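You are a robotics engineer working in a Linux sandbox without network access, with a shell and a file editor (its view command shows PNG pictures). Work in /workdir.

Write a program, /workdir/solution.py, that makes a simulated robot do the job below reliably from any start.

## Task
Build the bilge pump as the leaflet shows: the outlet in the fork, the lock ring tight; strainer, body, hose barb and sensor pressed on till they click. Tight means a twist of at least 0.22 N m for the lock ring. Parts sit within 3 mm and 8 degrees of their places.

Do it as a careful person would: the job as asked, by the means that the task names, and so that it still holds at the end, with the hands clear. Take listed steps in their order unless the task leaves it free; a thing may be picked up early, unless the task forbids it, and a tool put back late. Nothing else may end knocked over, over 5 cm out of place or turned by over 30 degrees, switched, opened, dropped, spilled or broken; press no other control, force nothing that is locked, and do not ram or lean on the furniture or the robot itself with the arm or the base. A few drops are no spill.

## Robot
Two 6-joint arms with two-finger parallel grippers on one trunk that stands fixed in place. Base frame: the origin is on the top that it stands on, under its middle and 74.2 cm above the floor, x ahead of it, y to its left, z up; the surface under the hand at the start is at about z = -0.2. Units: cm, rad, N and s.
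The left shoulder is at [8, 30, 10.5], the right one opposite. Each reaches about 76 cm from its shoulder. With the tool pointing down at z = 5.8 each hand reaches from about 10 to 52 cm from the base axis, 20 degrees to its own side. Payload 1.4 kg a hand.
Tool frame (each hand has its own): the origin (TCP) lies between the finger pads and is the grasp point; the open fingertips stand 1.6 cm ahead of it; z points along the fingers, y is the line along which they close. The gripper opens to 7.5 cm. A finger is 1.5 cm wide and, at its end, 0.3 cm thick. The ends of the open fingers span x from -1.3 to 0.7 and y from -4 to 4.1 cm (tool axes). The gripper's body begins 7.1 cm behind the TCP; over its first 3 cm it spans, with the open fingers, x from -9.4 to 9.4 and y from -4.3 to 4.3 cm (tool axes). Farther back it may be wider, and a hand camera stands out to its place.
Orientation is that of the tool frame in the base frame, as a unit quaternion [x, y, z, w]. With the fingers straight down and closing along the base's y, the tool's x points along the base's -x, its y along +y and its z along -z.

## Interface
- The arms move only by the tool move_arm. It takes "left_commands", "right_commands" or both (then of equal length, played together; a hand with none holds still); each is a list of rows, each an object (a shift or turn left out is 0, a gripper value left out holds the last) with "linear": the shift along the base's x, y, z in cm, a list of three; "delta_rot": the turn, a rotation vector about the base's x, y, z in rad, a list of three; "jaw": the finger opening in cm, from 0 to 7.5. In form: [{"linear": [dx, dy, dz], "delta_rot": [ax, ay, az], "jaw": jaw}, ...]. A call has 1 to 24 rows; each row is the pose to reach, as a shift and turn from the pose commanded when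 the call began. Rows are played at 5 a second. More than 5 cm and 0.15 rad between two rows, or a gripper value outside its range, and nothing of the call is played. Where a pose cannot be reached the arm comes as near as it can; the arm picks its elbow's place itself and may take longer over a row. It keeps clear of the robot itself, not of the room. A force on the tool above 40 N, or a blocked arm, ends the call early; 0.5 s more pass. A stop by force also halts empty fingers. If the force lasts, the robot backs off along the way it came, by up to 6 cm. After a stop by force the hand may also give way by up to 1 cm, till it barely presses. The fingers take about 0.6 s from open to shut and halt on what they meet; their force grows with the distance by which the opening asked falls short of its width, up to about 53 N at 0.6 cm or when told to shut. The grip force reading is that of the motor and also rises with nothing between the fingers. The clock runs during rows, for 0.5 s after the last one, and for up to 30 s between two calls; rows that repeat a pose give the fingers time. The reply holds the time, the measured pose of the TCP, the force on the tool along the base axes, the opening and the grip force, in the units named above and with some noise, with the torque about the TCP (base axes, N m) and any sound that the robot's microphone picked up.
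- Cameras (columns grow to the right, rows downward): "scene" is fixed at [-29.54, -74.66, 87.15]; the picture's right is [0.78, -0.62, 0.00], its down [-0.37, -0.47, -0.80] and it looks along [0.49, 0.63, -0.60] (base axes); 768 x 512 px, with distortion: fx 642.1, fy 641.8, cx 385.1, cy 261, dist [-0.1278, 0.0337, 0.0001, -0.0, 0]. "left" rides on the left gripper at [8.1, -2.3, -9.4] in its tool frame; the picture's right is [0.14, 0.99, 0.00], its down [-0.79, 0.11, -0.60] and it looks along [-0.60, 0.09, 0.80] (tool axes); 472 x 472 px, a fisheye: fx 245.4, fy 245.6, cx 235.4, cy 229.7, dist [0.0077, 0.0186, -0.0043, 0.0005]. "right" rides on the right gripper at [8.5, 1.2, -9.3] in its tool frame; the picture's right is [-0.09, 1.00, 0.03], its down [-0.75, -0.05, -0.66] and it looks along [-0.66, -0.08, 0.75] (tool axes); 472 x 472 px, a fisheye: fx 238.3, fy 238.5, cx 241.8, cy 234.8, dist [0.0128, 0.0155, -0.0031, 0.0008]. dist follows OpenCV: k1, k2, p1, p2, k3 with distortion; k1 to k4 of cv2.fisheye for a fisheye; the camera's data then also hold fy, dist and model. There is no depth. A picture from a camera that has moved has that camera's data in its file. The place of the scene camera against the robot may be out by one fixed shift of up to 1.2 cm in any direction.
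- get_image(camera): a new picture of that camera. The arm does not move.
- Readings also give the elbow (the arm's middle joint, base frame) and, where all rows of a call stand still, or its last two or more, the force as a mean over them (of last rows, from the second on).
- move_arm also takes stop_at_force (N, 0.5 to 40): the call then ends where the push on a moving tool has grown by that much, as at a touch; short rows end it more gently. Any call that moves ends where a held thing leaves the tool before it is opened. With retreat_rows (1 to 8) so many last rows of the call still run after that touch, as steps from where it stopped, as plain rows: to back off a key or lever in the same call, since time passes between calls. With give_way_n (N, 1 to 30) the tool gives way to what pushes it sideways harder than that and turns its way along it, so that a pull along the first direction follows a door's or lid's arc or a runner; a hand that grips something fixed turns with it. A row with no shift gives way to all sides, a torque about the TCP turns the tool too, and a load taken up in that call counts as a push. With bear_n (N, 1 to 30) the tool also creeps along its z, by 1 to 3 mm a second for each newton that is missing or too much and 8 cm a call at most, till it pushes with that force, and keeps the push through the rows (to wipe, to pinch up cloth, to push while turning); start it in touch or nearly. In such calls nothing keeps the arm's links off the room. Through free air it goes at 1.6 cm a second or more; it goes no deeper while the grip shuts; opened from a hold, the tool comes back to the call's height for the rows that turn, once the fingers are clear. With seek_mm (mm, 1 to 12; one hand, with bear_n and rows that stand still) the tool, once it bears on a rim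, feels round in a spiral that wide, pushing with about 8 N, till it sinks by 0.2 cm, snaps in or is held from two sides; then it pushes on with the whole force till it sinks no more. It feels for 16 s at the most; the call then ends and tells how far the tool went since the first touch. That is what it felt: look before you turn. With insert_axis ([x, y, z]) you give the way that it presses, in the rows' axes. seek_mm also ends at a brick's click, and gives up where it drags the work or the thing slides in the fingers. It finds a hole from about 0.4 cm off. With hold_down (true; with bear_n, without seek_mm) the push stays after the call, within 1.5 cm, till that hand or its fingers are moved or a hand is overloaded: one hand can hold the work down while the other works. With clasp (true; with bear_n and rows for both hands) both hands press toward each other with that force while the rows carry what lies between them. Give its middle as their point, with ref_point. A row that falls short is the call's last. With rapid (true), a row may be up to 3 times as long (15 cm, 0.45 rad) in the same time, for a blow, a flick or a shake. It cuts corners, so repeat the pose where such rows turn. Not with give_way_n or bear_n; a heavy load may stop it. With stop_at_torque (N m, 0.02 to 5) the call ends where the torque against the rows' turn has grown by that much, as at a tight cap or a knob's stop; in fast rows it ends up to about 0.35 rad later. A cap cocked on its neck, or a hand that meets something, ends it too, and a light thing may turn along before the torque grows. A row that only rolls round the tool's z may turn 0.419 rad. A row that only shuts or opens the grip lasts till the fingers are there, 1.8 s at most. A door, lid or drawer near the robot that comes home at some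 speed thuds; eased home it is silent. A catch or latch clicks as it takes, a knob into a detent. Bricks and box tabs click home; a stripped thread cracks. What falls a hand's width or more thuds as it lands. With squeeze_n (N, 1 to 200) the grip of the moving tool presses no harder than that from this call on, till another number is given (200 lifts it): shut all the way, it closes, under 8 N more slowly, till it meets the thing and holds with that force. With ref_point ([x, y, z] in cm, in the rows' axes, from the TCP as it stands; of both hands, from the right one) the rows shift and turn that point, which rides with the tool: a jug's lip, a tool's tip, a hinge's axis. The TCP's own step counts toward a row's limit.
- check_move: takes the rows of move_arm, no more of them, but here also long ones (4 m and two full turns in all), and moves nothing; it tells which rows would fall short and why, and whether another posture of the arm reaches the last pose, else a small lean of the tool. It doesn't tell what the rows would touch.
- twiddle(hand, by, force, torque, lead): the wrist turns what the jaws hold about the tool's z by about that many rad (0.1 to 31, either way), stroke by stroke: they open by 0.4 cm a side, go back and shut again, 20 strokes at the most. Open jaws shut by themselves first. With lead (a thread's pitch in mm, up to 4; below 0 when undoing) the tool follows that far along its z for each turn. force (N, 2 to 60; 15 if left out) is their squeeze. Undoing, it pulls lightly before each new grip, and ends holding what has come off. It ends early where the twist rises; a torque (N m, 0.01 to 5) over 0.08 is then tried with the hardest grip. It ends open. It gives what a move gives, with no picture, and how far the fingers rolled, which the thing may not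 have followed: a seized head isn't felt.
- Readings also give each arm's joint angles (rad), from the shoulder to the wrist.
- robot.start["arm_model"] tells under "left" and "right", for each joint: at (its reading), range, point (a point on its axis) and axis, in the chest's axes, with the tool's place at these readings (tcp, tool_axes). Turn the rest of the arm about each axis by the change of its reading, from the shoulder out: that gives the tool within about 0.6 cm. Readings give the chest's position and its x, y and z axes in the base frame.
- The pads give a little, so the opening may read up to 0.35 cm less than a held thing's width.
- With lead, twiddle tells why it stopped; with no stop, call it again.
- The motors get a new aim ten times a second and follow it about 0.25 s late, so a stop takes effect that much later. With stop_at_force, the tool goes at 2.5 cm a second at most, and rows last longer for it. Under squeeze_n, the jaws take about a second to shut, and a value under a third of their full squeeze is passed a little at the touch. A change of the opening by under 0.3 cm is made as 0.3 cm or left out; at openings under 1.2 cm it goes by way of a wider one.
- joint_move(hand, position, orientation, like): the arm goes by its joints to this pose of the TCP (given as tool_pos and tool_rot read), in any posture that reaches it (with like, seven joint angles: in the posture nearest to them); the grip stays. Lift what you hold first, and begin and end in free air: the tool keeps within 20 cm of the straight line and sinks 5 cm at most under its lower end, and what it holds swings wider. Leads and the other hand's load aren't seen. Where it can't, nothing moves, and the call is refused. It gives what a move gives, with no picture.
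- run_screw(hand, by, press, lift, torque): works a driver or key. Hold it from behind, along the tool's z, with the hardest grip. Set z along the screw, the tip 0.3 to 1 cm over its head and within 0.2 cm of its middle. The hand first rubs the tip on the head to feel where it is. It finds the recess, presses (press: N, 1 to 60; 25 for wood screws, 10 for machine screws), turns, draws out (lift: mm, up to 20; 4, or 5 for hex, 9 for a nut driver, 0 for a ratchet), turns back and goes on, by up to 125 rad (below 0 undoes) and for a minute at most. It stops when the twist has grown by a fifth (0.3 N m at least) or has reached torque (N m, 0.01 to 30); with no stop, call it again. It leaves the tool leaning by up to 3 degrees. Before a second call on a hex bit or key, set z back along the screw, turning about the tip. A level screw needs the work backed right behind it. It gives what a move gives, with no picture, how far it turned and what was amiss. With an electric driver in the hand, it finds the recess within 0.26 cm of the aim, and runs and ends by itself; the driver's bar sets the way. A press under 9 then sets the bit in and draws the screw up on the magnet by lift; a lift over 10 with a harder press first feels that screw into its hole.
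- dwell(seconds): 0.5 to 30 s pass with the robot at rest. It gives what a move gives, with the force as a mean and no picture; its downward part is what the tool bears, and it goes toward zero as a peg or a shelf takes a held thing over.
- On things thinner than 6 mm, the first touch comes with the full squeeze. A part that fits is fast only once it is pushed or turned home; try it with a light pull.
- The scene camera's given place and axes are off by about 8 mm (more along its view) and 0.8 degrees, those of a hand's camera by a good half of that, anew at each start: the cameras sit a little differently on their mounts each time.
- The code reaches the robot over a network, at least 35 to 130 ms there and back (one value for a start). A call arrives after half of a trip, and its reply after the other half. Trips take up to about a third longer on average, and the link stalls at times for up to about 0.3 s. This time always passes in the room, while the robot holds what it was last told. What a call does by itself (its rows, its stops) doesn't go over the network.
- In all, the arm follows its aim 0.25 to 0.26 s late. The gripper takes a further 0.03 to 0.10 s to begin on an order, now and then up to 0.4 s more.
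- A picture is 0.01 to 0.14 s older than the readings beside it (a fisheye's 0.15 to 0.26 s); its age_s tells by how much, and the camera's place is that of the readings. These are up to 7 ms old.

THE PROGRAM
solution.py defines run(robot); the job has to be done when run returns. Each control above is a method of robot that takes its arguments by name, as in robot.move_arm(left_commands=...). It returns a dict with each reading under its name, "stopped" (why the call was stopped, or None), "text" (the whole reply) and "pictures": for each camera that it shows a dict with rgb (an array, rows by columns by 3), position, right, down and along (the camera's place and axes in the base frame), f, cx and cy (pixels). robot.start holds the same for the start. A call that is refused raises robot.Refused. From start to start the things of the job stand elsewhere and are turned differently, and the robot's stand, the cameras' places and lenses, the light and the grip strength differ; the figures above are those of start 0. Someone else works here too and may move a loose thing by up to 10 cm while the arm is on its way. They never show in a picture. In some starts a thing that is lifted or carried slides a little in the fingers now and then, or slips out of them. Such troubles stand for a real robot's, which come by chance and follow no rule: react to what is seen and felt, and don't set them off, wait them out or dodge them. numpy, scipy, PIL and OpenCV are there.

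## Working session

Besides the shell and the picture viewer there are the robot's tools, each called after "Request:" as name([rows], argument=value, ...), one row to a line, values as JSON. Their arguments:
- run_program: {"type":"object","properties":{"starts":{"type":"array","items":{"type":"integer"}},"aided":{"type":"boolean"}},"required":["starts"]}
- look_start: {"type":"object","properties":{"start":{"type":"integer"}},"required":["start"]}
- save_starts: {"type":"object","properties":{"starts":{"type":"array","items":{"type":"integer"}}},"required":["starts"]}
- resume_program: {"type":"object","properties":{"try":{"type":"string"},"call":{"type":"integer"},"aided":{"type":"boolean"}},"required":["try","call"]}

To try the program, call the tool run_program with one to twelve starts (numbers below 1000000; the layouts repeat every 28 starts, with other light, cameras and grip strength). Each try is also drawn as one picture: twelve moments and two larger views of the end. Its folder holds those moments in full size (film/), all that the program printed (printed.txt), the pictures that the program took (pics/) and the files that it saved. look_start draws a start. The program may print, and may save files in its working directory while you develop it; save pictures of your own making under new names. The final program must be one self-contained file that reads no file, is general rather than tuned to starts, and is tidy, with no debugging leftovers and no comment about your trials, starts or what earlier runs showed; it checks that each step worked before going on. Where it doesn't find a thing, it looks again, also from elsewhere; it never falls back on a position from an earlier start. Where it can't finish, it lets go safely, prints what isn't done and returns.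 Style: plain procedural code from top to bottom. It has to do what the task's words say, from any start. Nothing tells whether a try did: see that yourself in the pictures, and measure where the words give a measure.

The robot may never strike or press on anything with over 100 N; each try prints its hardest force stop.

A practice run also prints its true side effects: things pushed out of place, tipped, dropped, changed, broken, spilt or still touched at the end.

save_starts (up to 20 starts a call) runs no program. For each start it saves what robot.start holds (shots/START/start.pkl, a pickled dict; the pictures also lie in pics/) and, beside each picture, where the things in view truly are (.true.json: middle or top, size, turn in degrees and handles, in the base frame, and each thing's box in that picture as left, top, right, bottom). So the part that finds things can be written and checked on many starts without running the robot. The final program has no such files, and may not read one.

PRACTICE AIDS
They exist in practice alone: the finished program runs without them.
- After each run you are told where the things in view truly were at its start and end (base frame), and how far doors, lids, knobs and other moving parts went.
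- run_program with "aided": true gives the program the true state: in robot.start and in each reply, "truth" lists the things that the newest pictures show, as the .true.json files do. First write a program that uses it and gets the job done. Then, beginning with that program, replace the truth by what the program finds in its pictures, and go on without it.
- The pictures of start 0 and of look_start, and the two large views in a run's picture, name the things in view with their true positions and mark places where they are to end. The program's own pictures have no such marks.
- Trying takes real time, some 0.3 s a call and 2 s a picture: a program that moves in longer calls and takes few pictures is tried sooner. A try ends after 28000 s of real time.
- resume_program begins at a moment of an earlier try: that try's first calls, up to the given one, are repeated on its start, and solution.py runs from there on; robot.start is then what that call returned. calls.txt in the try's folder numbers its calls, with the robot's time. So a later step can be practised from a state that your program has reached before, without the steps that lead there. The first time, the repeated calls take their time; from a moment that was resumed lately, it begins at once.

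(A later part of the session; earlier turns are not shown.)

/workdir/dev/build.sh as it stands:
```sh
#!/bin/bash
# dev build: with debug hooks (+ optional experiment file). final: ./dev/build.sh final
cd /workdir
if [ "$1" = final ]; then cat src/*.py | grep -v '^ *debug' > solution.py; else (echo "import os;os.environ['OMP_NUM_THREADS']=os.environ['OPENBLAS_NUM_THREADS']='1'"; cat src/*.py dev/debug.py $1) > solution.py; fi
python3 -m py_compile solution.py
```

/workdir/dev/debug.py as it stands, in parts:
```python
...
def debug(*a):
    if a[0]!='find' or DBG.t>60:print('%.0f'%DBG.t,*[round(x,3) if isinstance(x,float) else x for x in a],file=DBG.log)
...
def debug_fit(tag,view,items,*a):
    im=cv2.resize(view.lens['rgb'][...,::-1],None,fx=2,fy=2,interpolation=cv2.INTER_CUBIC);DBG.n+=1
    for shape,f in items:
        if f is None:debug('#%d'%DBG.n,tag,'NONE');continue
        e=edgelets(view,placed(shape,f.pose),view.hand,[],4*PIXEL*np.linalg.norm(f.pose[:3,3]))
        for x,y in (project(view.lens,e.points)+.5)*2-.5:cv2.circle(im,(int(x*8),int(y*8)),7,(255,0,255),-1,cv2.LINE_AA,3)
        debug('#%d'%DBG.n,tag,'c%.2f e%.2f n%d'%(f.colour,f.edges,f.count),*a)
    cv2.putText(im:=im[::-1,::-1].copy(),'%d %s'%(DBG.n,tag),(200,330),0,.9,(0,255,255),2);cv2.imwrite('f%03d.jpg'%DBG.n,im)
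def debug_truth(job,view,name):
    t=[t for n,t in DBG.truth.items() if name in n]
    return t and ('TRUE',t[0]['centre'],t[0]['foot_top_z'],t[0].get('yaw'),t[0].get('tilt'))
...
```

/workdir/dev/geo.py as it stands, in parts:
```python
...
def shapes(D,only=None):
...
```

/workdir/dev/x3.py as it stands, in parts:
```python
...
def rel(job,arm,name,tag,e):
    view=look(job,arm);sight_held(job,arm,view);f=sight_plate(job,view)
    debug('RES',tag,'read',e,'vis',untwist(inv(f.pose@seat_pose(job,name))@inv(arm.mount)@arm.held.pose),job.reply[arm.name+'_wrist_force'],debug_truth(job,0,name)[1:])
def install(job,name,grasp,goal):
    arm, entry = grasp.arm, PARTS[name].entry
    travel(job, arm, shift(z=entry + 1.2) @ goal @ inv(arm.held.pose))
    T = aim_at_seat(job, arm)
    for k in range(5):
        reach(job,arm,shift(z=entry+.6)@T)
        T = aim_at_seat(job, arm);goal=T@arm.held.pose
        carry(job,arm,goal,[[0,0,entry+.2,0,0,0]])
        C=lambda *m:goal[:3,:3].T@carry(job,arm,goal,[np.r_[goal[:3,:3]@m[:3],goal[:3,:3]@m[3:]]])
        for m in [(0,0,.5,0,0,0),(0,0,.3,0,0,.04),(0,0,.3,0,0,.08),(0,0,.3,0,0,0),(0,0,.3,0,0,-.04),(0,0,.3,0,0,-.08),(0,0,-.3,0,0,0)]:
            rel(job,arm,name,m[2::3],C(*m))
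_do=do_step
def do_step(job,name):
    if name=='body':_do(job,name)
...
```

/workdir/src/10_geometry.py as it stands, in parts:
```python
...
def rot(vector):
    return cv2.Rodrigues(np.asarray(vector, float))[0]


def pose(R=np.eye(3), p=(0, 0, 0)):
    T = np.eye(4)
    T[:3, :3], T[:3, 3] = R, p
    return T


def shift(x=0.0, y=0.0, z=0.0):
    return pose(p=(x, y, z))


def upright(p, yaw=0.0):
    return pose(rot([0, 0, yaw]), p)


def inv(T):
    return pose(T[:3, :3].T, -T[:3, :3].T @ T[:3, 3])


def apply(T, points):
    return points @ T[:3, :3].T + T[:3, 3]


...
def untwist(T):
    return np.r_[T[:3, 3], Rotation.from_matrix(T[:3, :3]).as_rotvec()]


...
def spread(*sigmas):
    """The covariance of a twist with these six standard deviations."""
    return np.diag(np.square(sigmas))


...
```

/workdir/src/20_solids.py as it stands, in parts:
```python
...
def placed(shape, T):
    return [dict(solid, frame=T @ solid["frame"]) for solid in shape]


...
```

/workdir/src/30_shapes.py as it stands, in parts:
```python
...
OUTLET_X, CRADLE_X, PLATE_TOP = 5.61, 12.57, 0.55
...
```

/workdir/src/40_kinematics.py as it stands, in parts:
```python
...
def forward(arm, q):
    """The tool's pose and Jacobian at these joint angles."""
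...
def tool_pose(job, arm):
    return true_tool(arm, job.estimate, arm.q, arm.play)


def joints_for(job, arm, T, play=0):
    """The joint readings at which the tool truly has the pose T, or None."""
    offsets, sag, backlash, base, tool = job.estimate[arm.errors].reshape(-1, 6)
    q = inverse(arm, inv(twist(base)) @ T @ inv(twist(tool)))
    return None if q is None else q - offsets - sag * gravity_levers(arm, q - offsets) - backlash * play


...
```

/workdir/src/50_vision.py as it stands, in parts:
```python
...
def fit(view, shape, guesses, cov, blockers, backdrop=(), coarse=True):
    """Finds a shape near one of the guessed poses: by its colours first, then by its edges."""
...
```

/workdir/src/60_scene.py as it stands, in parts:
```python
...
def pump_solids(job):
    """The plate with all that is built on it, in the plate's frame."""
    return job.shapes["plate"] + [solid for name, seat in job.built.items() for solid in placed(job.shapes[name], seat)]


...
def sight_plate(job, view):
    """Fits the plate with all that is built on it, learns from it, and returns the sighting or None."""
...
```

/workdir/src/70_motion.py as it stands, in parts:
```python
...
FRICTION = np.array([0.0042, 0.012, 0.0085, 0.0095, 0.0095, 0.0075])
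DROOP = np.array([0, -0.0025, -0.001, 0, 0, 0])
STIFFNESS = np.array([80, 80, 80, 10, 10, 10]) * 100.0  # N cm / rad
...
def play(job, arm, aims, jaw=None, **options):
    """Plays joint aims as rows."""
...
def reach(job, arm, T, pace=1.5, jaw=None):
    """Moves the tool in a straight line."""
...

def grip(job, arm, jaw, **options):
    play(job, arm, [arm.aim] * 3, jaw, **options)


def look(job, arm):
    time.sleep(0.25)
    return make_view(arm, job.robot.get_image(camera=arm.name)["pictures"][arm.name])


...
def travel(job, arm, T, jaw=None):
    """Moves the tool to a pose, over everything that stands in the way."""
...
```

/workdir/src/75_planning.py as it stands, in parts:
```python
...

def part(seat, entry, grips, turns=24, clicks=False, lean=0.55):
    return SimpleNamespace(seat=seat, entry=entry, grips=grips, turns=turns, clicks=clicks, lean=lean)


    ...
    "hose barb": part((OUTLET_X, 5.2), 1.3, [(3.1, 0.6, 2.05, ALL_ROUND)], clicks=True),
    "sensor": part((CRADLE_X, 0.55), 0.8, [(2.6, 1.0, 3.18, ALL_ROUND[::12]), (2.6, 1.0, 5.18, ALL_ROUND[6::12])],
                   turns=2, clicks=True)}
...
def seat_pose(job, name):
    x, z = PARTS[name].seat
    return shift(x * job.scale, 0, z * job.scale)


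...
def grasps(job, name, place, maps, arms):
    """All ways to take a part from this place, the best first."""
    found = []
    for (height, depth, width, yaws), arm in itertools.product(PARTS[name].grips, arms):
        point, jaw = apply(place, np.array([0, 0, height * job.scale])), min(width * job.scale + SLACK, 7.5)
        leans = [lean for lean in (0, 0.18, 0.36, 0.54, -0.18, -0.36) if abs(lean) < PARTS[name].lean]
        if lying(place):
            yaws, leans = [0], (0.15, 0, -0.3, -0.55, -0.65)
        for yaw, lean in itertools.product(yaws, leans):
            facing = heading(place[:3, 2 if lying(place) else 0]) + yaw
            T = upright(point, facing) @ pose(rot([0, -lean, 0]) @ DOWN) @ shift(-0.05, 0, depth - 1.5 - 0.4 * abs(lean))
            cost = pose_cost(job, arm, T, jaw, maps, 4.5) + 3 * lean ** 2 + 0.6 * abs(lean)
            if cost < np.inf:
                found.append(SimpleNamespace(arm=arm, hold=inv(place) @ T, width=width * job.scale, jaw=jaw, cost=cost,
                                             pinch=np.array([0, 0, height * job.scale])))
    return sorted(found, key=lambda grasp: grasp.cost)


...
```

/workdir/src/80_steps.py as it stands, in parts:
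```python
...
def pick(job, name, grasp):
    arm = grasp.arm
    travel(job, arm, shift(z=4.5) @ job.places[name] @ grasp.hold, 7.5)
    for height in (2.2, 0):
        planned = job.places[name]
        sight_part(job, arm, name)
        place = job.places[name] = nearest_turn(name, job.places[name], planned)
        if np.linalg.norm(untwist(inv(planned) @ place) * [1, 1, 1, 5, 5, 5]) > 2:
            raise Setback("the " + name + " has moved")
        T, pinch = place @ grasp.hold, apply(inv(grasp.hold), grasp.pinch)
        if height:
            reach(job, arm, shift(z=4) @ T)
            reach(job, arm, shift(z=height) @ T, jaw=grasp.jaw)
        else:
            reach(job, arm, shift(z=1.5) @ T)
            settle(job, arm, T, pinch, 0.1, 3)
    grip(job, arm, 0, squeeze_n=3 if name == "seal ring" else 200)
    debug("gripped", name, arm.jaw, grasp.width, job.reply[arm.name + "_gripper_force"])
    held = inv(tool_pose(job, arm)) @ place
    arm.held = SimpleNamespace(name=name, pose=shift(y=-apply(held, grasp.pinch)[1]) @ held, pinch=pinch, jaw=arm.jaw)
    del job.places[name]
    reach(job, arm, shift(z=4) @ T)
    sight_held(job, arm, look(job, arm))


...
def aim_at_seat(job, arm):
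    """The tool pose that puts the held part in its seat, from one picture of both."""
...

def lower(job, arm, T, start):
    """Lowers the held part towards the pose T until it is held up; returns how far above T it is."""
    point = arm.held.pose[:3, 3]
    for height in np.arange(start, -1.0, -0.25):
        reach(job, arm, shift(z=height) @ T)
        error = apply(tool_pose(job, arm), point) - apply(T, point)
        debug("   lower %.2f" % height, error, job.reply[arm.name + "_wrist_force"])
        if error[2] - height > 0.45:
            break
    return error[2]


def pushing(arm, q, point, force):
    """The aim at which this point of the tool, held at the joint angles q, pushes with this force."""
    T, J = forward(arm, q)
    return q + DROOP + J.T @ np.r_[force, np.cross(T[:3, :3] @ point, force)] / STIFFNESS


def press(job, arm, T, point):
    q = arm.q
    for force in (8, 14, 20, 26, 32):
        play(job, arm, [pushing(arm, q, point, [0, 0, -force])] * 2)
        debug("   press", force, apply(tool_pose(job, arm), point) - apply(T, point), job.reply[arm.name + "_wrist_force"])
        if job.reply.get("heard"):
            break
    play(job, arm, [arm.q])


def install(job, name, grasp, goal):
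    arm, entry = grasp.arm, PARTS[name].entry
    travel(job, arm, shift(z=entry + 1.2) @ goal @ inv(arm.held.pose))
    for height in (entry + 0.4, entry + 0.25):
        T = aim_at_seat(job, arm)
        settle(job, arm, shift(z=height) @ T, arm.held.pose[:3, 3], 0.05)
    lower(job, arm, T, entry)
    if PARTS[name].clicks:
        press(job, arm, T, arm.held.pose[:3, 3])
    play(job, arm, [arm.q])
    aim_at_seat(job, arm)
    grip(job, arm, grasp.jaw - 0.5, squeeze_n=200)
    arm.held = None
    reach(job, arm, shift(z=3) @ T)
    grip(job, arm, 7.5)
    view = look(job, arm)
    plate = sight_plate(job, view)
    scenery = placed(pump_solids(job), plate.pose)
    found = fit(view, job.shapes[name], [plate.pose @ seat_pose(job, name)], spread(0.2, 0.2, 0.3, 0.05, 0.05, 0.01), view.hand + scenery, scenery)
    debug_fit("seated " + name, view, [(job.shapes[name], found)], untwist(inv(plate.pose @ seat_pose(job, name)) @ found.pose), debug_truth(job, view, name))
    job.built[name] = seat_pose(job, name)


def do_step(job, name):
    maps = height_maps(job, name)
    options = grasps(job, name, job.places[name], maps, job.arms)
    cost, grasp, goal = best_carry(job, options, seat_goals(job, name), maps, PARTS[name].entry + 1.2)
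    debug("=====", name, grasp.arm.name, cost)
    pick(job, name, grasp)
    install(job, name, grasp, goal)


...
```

```bash
cd /workdir; grep RES runs/017_start10/log.txt | cut -c1-200 | sed 's/  */ /g'
```

```text
147 RES J [[-19.5, -1.5, -21.4, -19.3, 10.0, -2.6], [-25.6, 1.2, 16.2, 14.6, 13.3, -3.6], [-0.0, -30.2, -21.4, 3.7, -0.1, 0.0]]
164 RES 0.005 1 [ 1.077 -17.148 9.526 4.819 5.862 1.838] [1.482 2.636 3.368 1.733 0.316 1.263] [0.05 0.073 0.064]
186 RES 0.005 3 [ 1.696 -14.526 5.946 6.151 6.753 2.638] [1.362 3.445 2.172 2.278 1.451 2.03 ] [0.06 0.065 0.104]
203 RES 0.012 1 [ 3.032 -15.843 11.055 5.705 6.156 2.357] [1.267 2.304 1.887 2.337 1.305 1.974] [0.037 0.041 0.056]
225 RES 0.012 3 [ 4.3 -15.263 8.961 6.954 8.813 5.541] [0.553 2.807 2.071 1.635 1.104 1.455] [0.037 0.023 0.074]
242 RES 0.025 1 [ 4.439 -15.339 10.425 6.502 7.361 3.313] [1.012 3.054 4.395 2.009 1.069 2.575] [0.089 0.064 0.063]
264 RES 0.025 3 [ 4.907 -16.139 9.897 7.316 9.462 6.68 ] [1.545 2.362 2.077 2.141 1.576 1.895] [0.088 0.031 0.065]
```

```bash
cd /workdir && python3 - <<'E'
p='src/70_motion.py';s=open(p).read()
s=s.replace('''def grip(job, arm, jaw, **options):''','''def line_up(job, arm, point, target, height, tolerance):
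    """Brings a point of the tool to where the shoulder alone will lower it by height onto the target.
    Only the three big joints move, each only while it is off, so that the wrist stays exactly as it is."""
    boost = np.zeros(3)
    for _ in range(9):
        T, J, before = tool_pose(job, arm), forward(arm, arm.q)[1][:, :3], arm.q[:3]
        levers = J[:3] + np.cross(J[3:].T, T[:3, :3] @ point).T
        turns = np.linalg.solve(levers, target - apply(T, point)) + [0, height / levers[2, 1], 0]
        off = np.linalg.norm(levers * turns, axis=0) > [tolerance, 0.12, 1.3 * tolerance]
        debug("   settle", np.linalg.norm(levers, axis=0) * turns)
        if not off.any():
            return
        play(job, arm, [arm.q + DROOP + np.r_[off * (turns + np.sign(turns) * (FRICTION[:3] + boost)), 0, 0, 0]])
        boost = (boost + 0.15 * FRICTION[:3]) * (off & (np.abs(arm.q[:3] - before) < 0.3 * np.abs(turns)))


def dip(job, arm, depth):
    """Lowers the tool by the shoulder alone."""
    turn = -depth / forward(arm, arm.q)[1][2, 1]
    play(job, arm, [arm.q + DROOP + np.eye(6)[1] * (k * turn + np.sign(turn) * FRICTION[1]) for k in (0.5, 1)])


def grip(job, arm, jaw, **options):''')
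open(p,'w').write(s)
s=open('dev/x3.py').read()
i=s.index('def install');j=s.index('_do=')
s=s[:i]+'''def install(job,name,grasp,goal):
    arm, entry = grasp.arm, .95;rng=np.random.default_rng(0)
    travel(job, arm, shift(z=entry + 1.2) @ goal @ inv(arm.held.pose))
    T = aim_at_seat(job, arm)
    for k in range(12):
        reach(job,arm,shift(z=entry+.6)@T)
        reach(job,arm,shift(*rng.uniform(-.3,.3,2),entry+.4)@T)
        T = aim_at_seat(job, arm);p=arm.held.pose[:3,3]
        line_up(job,arm,p,apply(shift(z=entry)@T,p),.3,.025)
        rel(job,arm,name,'hover',goal[:3,:3].T@(apply(tool_pose(job,arm),p)-apply(T,p)))
        dip(job,arm,.7)
        rel(job,arm,name,'dip  ',goal[:3,:3].T@(apply(tool_pose(job,arm),p)-apply(T,p)))
'''+s[j:]
open('dev/x3.py','w').write(s)
E
dev/build.sh dev/x3.py
```

```text
(no output)
```

Request:
resume_program(try="014_start10", call=112)

```text
start 10: the program ran to its end; ended at 273 s after 151 calls; force stops 0; side effects: bp body is still touched; picture: runs/018_start10/film.png
truly, at the start (base frame, cm): impeller middle [13.8, 10.8, 1.1], turned -84.0 degrees; seal ring middle [48.1, 12.5, 0.1], turned -55.0 degrees; motor cartridge middle [16.9, -1.8, 2.9], turned 166.0 degrees; non-return insert middle [37.8, -7.8, 1.0], turned 103.0 degrees; strainer base middle [42.6, -13.5, 1.1], turned 90.0 degrees; pump body middle [37.1, 24.6, 2.7], turned -14.0 degrees; lock ring middle [27.2, 24.4, 0.8], turned -107.0 degrees; hose barb middle [37.0, -23.6, 1.2], turned 157.0 degrees; water level sensor middle [19.7, -15.0, 1.5], turned -60.0 degrees; red plug middle [38.0, -29.5, 0.6], turned -83.0 degrees; red plug middle [33.3, -41.7, 0.6], turned -126.0 degrees; red lead middle [25.5, -34.2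, 0.1]; blue plug middle [34.5, -54.5, 0.6], turned -145.0 degrees; leaflet middle [64.3, 8.1, 13.5], turned -87.0 degrees
truly, at the end (base frame, cm): seal ring middle [48.1, 12.5, 0.1], turned -55.0 degrees; motor cartridge middle [16.9, -1.8, 2.9], turned 166.0 degrees; non-return insert middle [37.8, -7.8, 1.0], turned 103.0 degrees; strainer base middle [31.1, 11.6, 1.6], turned 124.0 degrees; pump body middle [31.2, 9.5, 5.0], turned -86.0 degrees; lock ring middle [27.2, 24.4, 0.8], turned -107.0 degrees; hose barb middle [37.0, -23.6, 1.2], turned 157.0 degrees; water level sensor middle [19.7, -15.0, 1.5], turned -60.0 degrees; red lead middle [25.5, -34.2, 0.1]; red plug middle [33.3, -41.7, 0.6], turned -126.0 degrees; red plug middle [38.0, -29.5, 0.6], turned -83.0 degrees; blue plug middle [34.5, -54.5, 0.6], turned -145.0 degrees; leaflet middle [64.3, 8.1, 13.5], turned -87.0 degrees
```

```bash
cd /workdir; grep "RES" runs/018_start10/log.txt | cut -c1-100 | sed 's/  */ /g';  grep "settle" runs/018_start10/log.txt | head -40 | sed 's/  */ /g; s/settle//' | tr '\n' ' '; grep -c settle runs/018_start10/log.txt
```

```text
166 RES hover read [0.073 0.07 1.314] vis [ 0.097 0.118 1.297 -0.002 -0.001 -0. ] [-0.1, -0.8, 
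168 RES dip read [-0.05 -0.096 0.814] vis [-0.07 -0.08 0.879 -0.028 0.017 0.003] [-2.9, 2.0
177 RES hover read [0.063 0.068 1.275] vis [ 0.09 0.011 1.27 -0.002 0. 0.005] [-0.5, 0.2, -
179 RES dip read [-0.067 -0.068 0.832] vis [-0.035 -0.137 0.929 -0.018 0.015 0.01 ] [-1.9, 1.8
187 RES hover read [0.052 0.081 1.277] vis [-0.017 0.105 1.303 -0.002 -0.004 -0.005] [-1.2, 2.0, -
188 RES dip read [-0.061 -0.038 0.868] vis [-0.109 0.026 0.941 -0.012 0.009 0.001] [-5.3, 4.2
198 RES hover read [0.117 0.004 1.269] vis [ 0.091 0.047 1.261 -0.001 0.004 -0.007] [-1.5, 1.7, -
200 RES dip read [-0.011 -0.116 0.638] vis [-0.028 -0.084 0.64 -0.022 0.02 -0.004] [-4.8, 3.8
208 RES hover read [0.04 0.048 1.202] vis [ 0.017 0.106 1.222 -0.006 -0. -0.008] [-1.0, 0.1, 0
210 RES dip read [-0.019 0.02 0.853] vis [-0.077 0.013 0.927 -0.017 0.012 -0.005] [-2.3, 1.8
213 RES hover read [0.054 0.055 1.184] vis [ 0.004 0.061 1.18 -0.003 0.007 0.002] [3.4, -4.1, 1
215 RES dip read [-0.053 -0.015 0.841] vis [-0.108 -0.067 0.951 -0.019 0.022 0.007] [-3.0, 2.8
220 RES hover read [0.099 0.069 1.344] vis [ 0.146 0.114 1.337 -0.001 0.003 0.005] [0.2, -1.0, 0
221 RES dip read [-0.002 -0.043 0.693] vis [-0.023 -0.076 0.754 -0.024 0.024 0.011] [-1.6, 0.0
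228 RES hover read [0.073 0.048 1.21 ] vis [ 0.088 0.088 1.22 -0.004 0.004 0.004] [-1.5, 0.5, -
230 RES dip read [-0.048 -0.085 0.552] vis [-0.068 -0.088 0.645 -0.025 0.025 0.01 ] [-1.0, 0.6
234 RES hover read [0.072 0.074 1.269] vis [ 0.038 0.124 1.301 -0.004 0.001 -0.001] [1.3, -0.6, 0
235 RES dip read [-0.103 -0.095 0.889] vis [-0.12 -0.094 0.931 -0.04 0.019 -0.006] [-5.3, 4.0
241 RES hover read [0.081 0.053 1.298] vis [ 0.132 0.077 1.284 0.003 0.004 -0.002] [-1.1, 1.3, -
242 RES dip read [-0.012 -0.021 0.66 ] vis [-0.02 -0.095 0.715 -0.017 0.023 0.004] [-0.1, 0.2
252 RES hover read [0.039 0.057 1.167] vis [ 0.075 0.077 1.095 -0.001 0.001 0.01 ] [-0.2, 0.2, -
253 RES dip read [-0.057 -0.016 0.566] vis [-0.058 -0.075 0.627 -0.021 0.018 0.015] [-2.1, 2.5
264 RES hover read [0.096 0.064 1.215] vis [ 0.091 0.075 1.244 -0.001 0. -0.005] [1.0, -0.8, 0
265 RES dip read [-0.043 -0.113 0.824] vis [-0.077 -0.117 0.93 -0.019 0.016 -0.001] [-4.4, 4.2
154  [-0.046 -0.017 0.028] 164  [-0.034 0. -0.04 ] 165  [-0.031 0.081 0.037] 166  [-0.004 0.064 0.005] 170  [-0.261 0.025 -0.014] 172  [-0.12 0.026 -0.085] 172  [-0.018 0.047 -0.084] 173  [-0.039 0.028 -0.03 ] 174  [-0.044 0.011 -0.015] 175  [ 0.009 0.038 -0.048] 176  [ 0.005 0.049 -0.051] 176  [ 0.005 0.065 -0.053] 177  [0.002 0.02 0.009] 181  [ 0.102 -0.003 -0.134] 182  [ 0.064 0.001 -0.164] 183  [ 0.017 0.022 -0.121] 184  [ 0.023 0.014 -0.1 ] 185  [ 0.022 -0. -0.085] 186  [ 0.024 0.011 -0.041] 187  [0.018 0.021 0.012] 190  [ 0.197 0.166 -0.22 ] 192  [ 0.098 0.016 -0.032] 193  [ 0.069 0.025 -0.003] 194  [ 0.048 0.031 -0.017] 194  [ 0.048 0.031 -0.017] 195  [ 0.048 0.031 -0.017] 196  [ 0.048 0.031 -0.017] 197  [ 0.048 0.031 -0.017] 198  [ 0.048 0.031 -0.017] 202  [ 0.251 0.013 -0.075] 204  [ 0.192 0.011 -0.11 ] 205  [-0.041 0.025 -0.137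] 205  [-0.037 0.028 0.056] 206  [-0.038 -0.028 -0.129] 207  [-0.015 -0.062 0.162] 208  [ 0.005 -0.045 -0.008] 212  [ 0.027 -0.044 0.367] 213  [-0.001 -0.079 0.019] 217  [-0.031 0.023 0.27 ] 219  [-0.031 0.063 0.058] 71
```

```bash
cd /workdir && python3 - <<'E'
s=open('dev/x3.py').read()
i=s.index('def install');j=s.index('_do=')
s=s[:i]+'''def install(job,name,grasp,goal):
    arm, entry = grasp.arm, .95;rng=np.random.default_rng(0)
    travel(job, arm, shift(z=entry + 1.2) @ goal @ inv(arm.held.pose))
    T = aim_at_seat(job, arm);reach(job,arm,shift(z=entry+.3)@T)
    T = aim_at_seat(job, arm);p=arm.held.pose[:3,3]
    err=lambda:apply(tool_pose(job,arm),p)-apply(T,p)
    i=np.arange(23)
    for mode,fz,A in (('spiral',2.5,2.5),('spiral',4,3.5),('raster',2.5,2.5),('raster',4,3.5),('rock',4,.06)):
      for k in range(6):
        reach(job,arm,shift(z=entry+.6)@T)
        reach(job,arm,shift(.15*np.cos(k*1.05),.15*np.sin(k*1.05),entry-.15)@T)
        q=joints_for(job,arm,shift(z=entry)@T);e0=err()
        if mode=='spiral':F=(.6+.4*i/22)[:,None]*A*np.c_[np.cos(i*1.05),np.sin(i*1.05)]
        if mode=='raster':F=np.c_[np.linspace(-1.2,1.2,23),A*np.cos(i*np.pi/2)]@rot([0,0,-.64])[:2,:2].T
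        if mode=='rock':aims=[pushing(arm,joints_for(job,arm,shift(z=entry)@T@arm.held.pose@pose(rot([A*np.cos(a),A*np.sin(a),0]))@inv(arm.held.pose)),p,[0,0,-fz]) for a in i*.9]
        else:aims=[pushing(arm,q,p,np.r_[f,-fz]) for f in F]
        play(job,arm,aims[:12]);e1=err();play(job,arm,aims[12:])
        debug('RES',mode,fz,e0,e1,err())
        play(job,arm,[arm.q])
'''+s[j:]
open('dev/x5.py','w').write(s)
E
dev/build.sh dev/x5.py
```

```text
(no output)
```

Request:
resume_program(try="014_start10", call=112)

```text
start 10: the program ran to its end; ended at 419 s after 171 calls; force stops 0; side effects: bp body is still touched; picture: runs/019_start10/film.png
truly, at the start (base frame, cm): impeller middle [13.8, 10.8, 1.1], turned -84.0 degrees; seal ring middle [48.1, 12.5, 0.1], turned -55.0 degrees; motor cartridge middle [16.9, -1.8, 2.9], turned 166.0 degrees; non-return insert middle [37.8, -7.8, 1.0], turned 103.0 degrees; strainer base middle [42.6, -13.5, 1.1], turned 90.0 degrees; pump body middle [37.1, 24.6, 2.7], turned -14.0 degrees; lock ring middle [27.2, 24.4, 0.8], turned -107.0 degrees; hose barb middle [37.0, -23.6, 1.2], turned 157.0 degrees; water level sensor middle [19.7, -15.0, 1.5], turned -60.0 degrees; red plug middle [38.0, -29.5, 0.6], turned -83.0 degrees; red plug middle [33.3, -41.7, 0.6], turned -126.0 degrees; red lead middle [25.5, -34.2, 0.1]; blue plug middle [34.5, -54.5, 0.6], turned -145.0 degrees; leaflet middle [64.3, 8.1, 13.5], turned -87.0 degrees
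truly, at the end (base frame, cm): seal ring middle [48.1, 12.5, 0.1], turned -55.0 degrees; motor cartridge middle [16.9, -1.8, 2.9], turned 166.0 degrees; non-return insert middle [37.8, -7.8, 1.0], turned 103.0 degrees; strainer base middle [31.1, 11.6, 1.6], turned 124.0 degrees; pump body middle [31.3, 9.3, 5.2], turned -87.0 degrees; lock ring middle [27.2, 24.4, 0.8], turned -107.0 degrees; hose barb middle [37.0, -23.6, 1.2], turned 157.0 degrees; water level sensor middle [19.7, -15.0, 1.5], turned -60.0 degrees; red lead middle [25.5, -34.2, 0.1]; red plug middle [33.3, -41.7, 0.6], turned -126.0 degrees; red plug middle [38.0, -29.5, 0.6], turned -83.0 degrees; blue plug middle [34.5, -54.5, 0.6], turned -145.0 degrees; leaflet middle [64.3, 8.1, 13.5], turned -87.0 degrees
```

```bash
cd /workdir; grep "RES" runs/019_start10/log.txt | cut -c1-140 | sed 's/  */ /g'
```

```text
171 RES spiral 2.5 [ 0.191 -0.026 0.966] [ 0.179 -0.165 0.947] [-0.129 -0.177 0.895]
179 RES spiral 2.5 [0.043 0.06 0.914] [-0.108 0.001 0.915] [-0.136 -0.027 0.912]
188 RES spiral 2.5 [-0.11 0.132 0.881] [ 0.023 -0.056 0.911] [-0.134 -0.042 0.895]
196 RES spiral 2.5 [-0.105 0.015 0.758] [ 0.032 -0.141 0.608] [-0.097 -0.235 0.62 ]
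204 RES spiral 2.5 [-0.119 0.006 0.717] [ 0.087 -0.143 0.686] [-0.13 -0.196 0.658]
212 RES spiral 2.5 [ 0.092 -0.212 1.013] [-0.135 -0.074 1.036] [-0.207 0.137 0.989]
221 RES spiral 4 [ 0.08 -0.052 0.87 ] [ 0.078 -0.135 0.694] [-0.135 -0.226 0.573]
229 RES spiral 4 [0.044 0.005 0.893] [ 0.051 -0.125 0.654] [-0.141 -0.214 0.556]
238 RES spiral 4 [-0.102 0.108 0.673] [ 0.038 -0.121 0.346] [-0.143 -0.201 0.347]
246 RES spiral 4 [-0.124 0.004 0.716] [ 0.049 -0.136 0.459] [-0.153 -0.213 0.422]
254 RES spiral 4 [-0.012 -0.107 0.881] [ 0.015 -0.144 0.535] [-0.173 -0.212 0.568]
262 RES spiral 4 [ 0.091 -0.193 1.004] [-0.105 0.094 0.905] [-0.086 -0.078 0.87 ]
271 RES raster 2.5 [ 0.18 -0.079 0.838] [0.074 0.144 0.856] [ 0.023 -0.103 0.88 ]
279 RES raster 2.5 [-0.009 0.135 0.669] [-0.091 0.087 0.651] [ 0.006 -0.235 0.593]
287 RES raster 2.5 [-0.066 0.063 0.687] [-0.058 0.038 0.654] [ 0.006 -0.226 0.62 ]
296 RES raster 2.5 [-0.119 0.032 0.646] [-0.078 0.056 0.586] [-0.003 -0.215 0.6 ]
304 RES raster 2.5 [-0.047 -0.069 0.826] [-0.112 0.045 0.778] [-0.01 -0.221 0.68 ]
312 RES raster 2.5 [ 0.102 -0.196 0.991] [-0.116 0.29 1.016] [ 0.19 -0.099 0.988]
320 RES raster 4 [0.086 0.05 0.882] [-0.083 0.065 0.583] [-0.041 -0.328 0.522]
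329 RES raster 4 [0.021 0.034 0.879] [0.002 0.08 0.842] [-0.018 -0.28 0.602]
337 RES raster 4 [-0.051 0.063 0.892] [-0.06 0.036 0.648] [-0.014 -0.321 0.541]
345 RES raster 4 [-0.098 -0.009 0.911] [-0.087 0.034 0.591] [-0.021 -0.302 0.512]
354 RES raster 4 [-0.138 -0.078 0.747] [-0.075 0.063 0.601] [-0.056 -0.312 0.566]
362 RES raster 4 [ 0.073 -0.183 0.947] [-0.226 -0.057 0.832] [ 0.031 -0.318 0.836]
370 RES rock 4 [ 0.122 -0.031 0.903] [-0.01 -0.002 0.313] [-0.117 0.021 0.319]
378 RES rock 4 [-0.016 0.086 0.674] [ 0.035 -0.074 0.302] [-0.178 0.052 0.251]
387 RES rock 4 [-0.029 0.11 0.886] [ 0.051 -0.037 0.292] [-0.179 0.059 0.26 ]
395 RES rock 4 [-0.064 -0.005 0.715] [ 0.013 -0.028 0.329] [-0.17 0.05 0.25]
403 RES rock 4 [-0.028 -0.147 0.855] [ 0.039 -0.254 0.947] [-0.07 -0.101 0.891]
412 RES rock 4 [ 0.091 -0.091 0.952] [ 0.154 -0.249 1.062] [ 0.011 -0.169 0.979]
```

```bash
cd /workdir
python3 - <<'E'
p='src/75_planning.py';s=open(p).read()
i=s.index('def part(');j=s.index('SLACK =')
s=s[:i]+'''def part(seat, entry, grips, catch=0, turns=24, clicks=False, lean=0.55, wall=0):
    return SimpleNamespace(seat=seat, entry=entry, grips=grips, catch=catch, turns=turns, clicks=clicks, lean=lean, wall=wall)


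ALL_ROUND = np.arange(24) * np.pi / 12
# The parts in the leaflet's order. seat: x and z of its place on the plate; entry: how far above
# that it meets what it goes on; grips: height on the part, how far the fingertips reach past that,
# width there, and the headings from which it can be taken; turns: the headings in which it fits.
PARTS = {
    "strainer": part((0, 0.55), 0.33, [(1.15, 0.7, 6.0, ALL_ROUND)], catch=0.12, clicks=True),
    "impeller": part((0, 1.36), 1.8, [(1.95, 0.65, 1.34, ALL_ROUND)], catch=1.45),
    "body": part((0, 1.36), 1.05, [(4.5, 1.0, 5.2, ALL_ROUND[abs(np.cos(ALL_ROUND)) > 0.45])], catch=0.15, turns=1, clicks=True),
    "seal ring": part((0, 7.0), 0.35, [(0.33, 0.15, 0.45, ALL_ROUND)], lean=0.4, wall=2.42),
    "cartridge": part((0, 5.55), 1.8, [(4.2, 1.0, 3.93, ALL_ROUND)]),
    "lock ring": part((0, 6.25), 5.7, [(1.15, 0.7, 5.95, ALL_ROUND)]),
    "insert": part((OUTLET_X, 5.41), 0.8, [(1.72, 0.42, 1.17, ALL_ROUND)], lean=0.4),
    "hose barb": part((OUTLET_X, 5.2), 2.6, [(3.1, 0.6, 2.05, ALL_ROUND)], clicks=True),
    "sensor": part((CRADLE_X, 0.55), 0.8, [(2.6, 1.0, 3.18, ALL_ROUND[::12]), (2.6, 1.0, 5.18, ALL_ROUND[6::12])],
                   turns=2, clicks=True)}
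'''+s[j:]
s=s.replace('''    for (height, depth, width, yaws), arm in itertools.product(PARTS[name].grips, arms):
''','''    sides = {-PARTS[name].wall * job.scale, PARTS[name].wall * job.scale}
    for (height, depth, width, yaws), arm, side in itertools.product(PARTS[name].grips, arms, sides):
''')
s=s.replace('''shift(-0.05, 0, depth - 1.5''','''shift(-0.05, side, depth - 1.5''')
s=s.replace('''pinch=np.array([0, 0, height * job.scale])))''','''pinch=apply(inv(place) @ upright(point, facing), np.array([0, side, 0]))))''')
s=s.replace("(2.6, 1.0, 3.18, ALL_ROUND[::12]), (2.6, 1.0, 5.18, ALL_ROUND[6::12])","(2.6, 1.0, 5.18, ALL_ROUND[::12]), (2.6, 1.0, 3.18, ALL_ROUND[6::12])")
open(p,'w').write(s)

p='src/80_steps.py';s=open(p).read()
s=s.replace('''squeeze_n=3 if name == "seal ring" else 200''','''squeeze_n=200''')
i=s.index('def lower(');j=s.index('def do_step')
s=s[:i]+'''def pushing(arm, q, point, force):
    """The aim at which this point of the tool, held at the joint angles q, pushes with this force."""
    T, J = forward(arm, q)
    return q + DROOP + J.T @ np.r_[force, np.cross(T[:3, :3] @ point, force)] / STIFFNESS


def gap(job, arm, T):
    """How far the held part is above where it would be at the tool pose T."""
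    debug("   gap", ((tool_pose(job, arm) - T) @ arm.held.pose)[:3, 3], job.reply[arm.name + "_wrist_force"], debug_truth(job, 0, arm.held.name))
    return ((tool_pose(job, arm) - T) @ arm.held.pose)[2, 3]


def stir(job, arm, T):
    """Rubs the held part round under a light push, so that it slips off a rim."""
    part = shift(z=gap(job, arm, T)) @ T @ arm.held.pose
    aims = []
    for i in range(22):
        q = joints_for(job, arm, part @ upright((0, 0, 0), 0.04 * np.sin(0.286 * i)) @ inv(arm.held.pose))
        force = 2 + 0.08 * i
        aims.append(pushing(arm, q, arm.held.pose[:3, 3], [force * np.cos(i), force * np.sin(i), -4]))
    debug("   stir")
    play(job, arm, aims + [pushing(arm, q, arm.held.pose[:3, 3], [0, 0, -4])])


def lower(job, arm, T, catch):
    """Lowers the held part to catch above the tool pose T; tells whether it got there."""
    height, stirred = gap(job, arm, T), np.inf
    while True:
        goal = max(height - 0.5, catch - 0.25)
        reach(job, arm, shift(z=goal) @ T)
        height = gap(job, arm, T)
        if height < catch + 0.15:
            return True
        if height > goal + 0.3:
            if height > stirred - 0.15:
                return False
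            stir(job, arm, T)
            stirred, height = height, gap(job, arm, T)


def press(job, arm, T, point):
    q = arm.q
    for force in (8, 14, 20, 26, 32):
        play(job, arm, [pushing(arm, q, point, [0, 0, -force])] * 2)
        debug("   press", force, apply(tool_pose(job, arm), point) - apply(T, point), job.reply[arm.name + "_wrist_force"], debug_truth(job, 0, arm.held.name))
        if job.reply.get("heard"):
            break
    play(job, arm, [q])


def install(job, name, grasp, goal):
    arm, entry = grasp.arm, PARTS[name].entry
    travel(job, arm, shift(z=entry + 1.2) @ goal @ inv(arm.held.pose))
    T = aim_at_seat(job, arm)
    reach(job, arm, shift(z=entry + 0.4) @ T)
    T = aim_at_seat(job, arm)
    point = arm.held.pose[:3, 3]
    line_up(job, arm, point, apply(shift(z=entry) @ T, point), 0.2, 0.05)
    if name == "seal ring":
        dip(job, arm, 0.5)
    else:
        lower(job, arm, T, PARTS[name].catch)
        aim_at_seat(job, arm)
        if name != "lock ring":
            press(job, arm, T, point)
    aim_at_seat(job, arm)
    grip(job, arm, grasp.jaw - 0.5, squeeze_n=200)
    arm.held = None
    reach(job, arm, shift(z=3) @ T)
    grip(job, arm, 7.5)
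    view = look(job, arm)
    plate = sight_plate(job, view)
    scenery = placed(pump_solids(job), plate.pose)
    found = fit(view, job.shapes[name], [plate.pose @ seat_pose(job, name)], spread(0.2, 0.2, 0.3, 0.05, 0.05, 0.01), view.hand + scenery, scenery)
    debug_fit("seated " + name, view, [(job.shapes[name], found)], untwist(inv(plate.pose @ seat_pose(job, name)) @ found.pose), debug_truth(job, view, name))
    job.built[name] = seat_pose(job, name)


'''+s[j:]
open(p,'w').write(s)
E
cat > dev/x1.py <<'E'
_do=do_step
def do_step(job,name):
    if name not in('hose barb',):_do(job,name)
    else:job.built[name]=shift(z=-50)
E
cat > dev/lg.sh <<'E'
#!/bin/bash
# lg.sh RUN [exclude-regex]
grep -v "${2:-settle\|plate c}" /workdir/runs/$1/log.txt | sed "s/  */ /g; s/\[ /[/g; s/ \]/]/g; s/'TRUE', //; s/0\././g; s/, /,/g" | cut -c1-${3:-150}
E
chmod +x dev/lg.sh; sed -i 's/s\/0\\\.\/\.\/g/s\/\\b0\\.\/.\/g/' dev/lg.sh; cat dev/lg.sh; dev/build.sh dev/x1.py
```

```text
#!/bin/bash
# lg.sh RUN [exclude-regex]
grep -v "${2:-settle\|plate c}" /workdir/runs/$1/log.txt | sed "s/  */ /g; s/\[ /[/g; s/ \]/]/g; s/'TRUE', //; s/\b0\././g; s/, /,/g" | cut -c1-${3:-150}
```

Request:
resume_program(try="014_start10", call=112, aided=true)

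```text
start 10: the program ran to its end; ended at 379 s after 215 calls; force stops 0; side effects: none; picture: runs/020_start10/film.png
truly, at the start (base frame, cm): impeller middle [13.8, 10.8, 1.1], turned -84.0 degrees; seal ring middle [48.1, 12.5, 0.1], turned -55.0 degrees; motor cartridge middle [16.9, -1.8, 2.9], turned 166.0 degrees; non-return insert middle [37.8, -7.8, 1.0], turned 103.0 degrees; strainer base middle [42.6, -13.5, 1.1], turned 90.0 degrees; pump body middle [37.1, 24.6, 2.7], turned -14.0 degrees; lock ring middle [27.2, 24.4, 0.8], turned -107.0 degrees; hose barb middle [37.0, -23.6, 1.2], turned 157.0 degrees; water level sensor middle [19.7, -15.0, 1.5], turned -60.0 degrees; red plug middle [38.0, -29.5, 0.6], turned -83.0 degrees; red plug middle [33.3, -41.7, 0.6], turned -126.0 degrees; red lead middle [25.5, -34.2, 0.1]; blue plug middle [34.5, -54.5, 0.6], turned -145.0 degrees; leaflet middle [64.3, 8.1, 13.5], turned -87.0 degrees
truly, at the end (base frame, cm): motor cartridge middle [31.1, 11.5, 8.3], turned -161.0 degrees; non-return insert middle [31.3, 7.1, 7.0], turned 108.0 degrees; strainer base middle [31.1, 11.6, 1.6], turned 124.0 degrees; pump body middle [31.3, 9.5, 4.1], turned -86.0 degrees; lock ring middle [31.1, 11.6, 7.5], turned -149.0 degrees; hose barb middle [37.0, -23.6, 1.2], turned 157.0 degrees; water level sensor middle [31.8, -0.5, 2.1], turned -86.0 degrees; red plug middle [38.0, -29.5, 0.6], turned -83.0 degrees; leaflet middle [64.3, 8.1, 13.5], turned -87.0 degrees; red lead middle [25.5, -34.2, 0.1]; red plug middle [33.3, -41.7, 0.6], turned -126.0 degrees
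```

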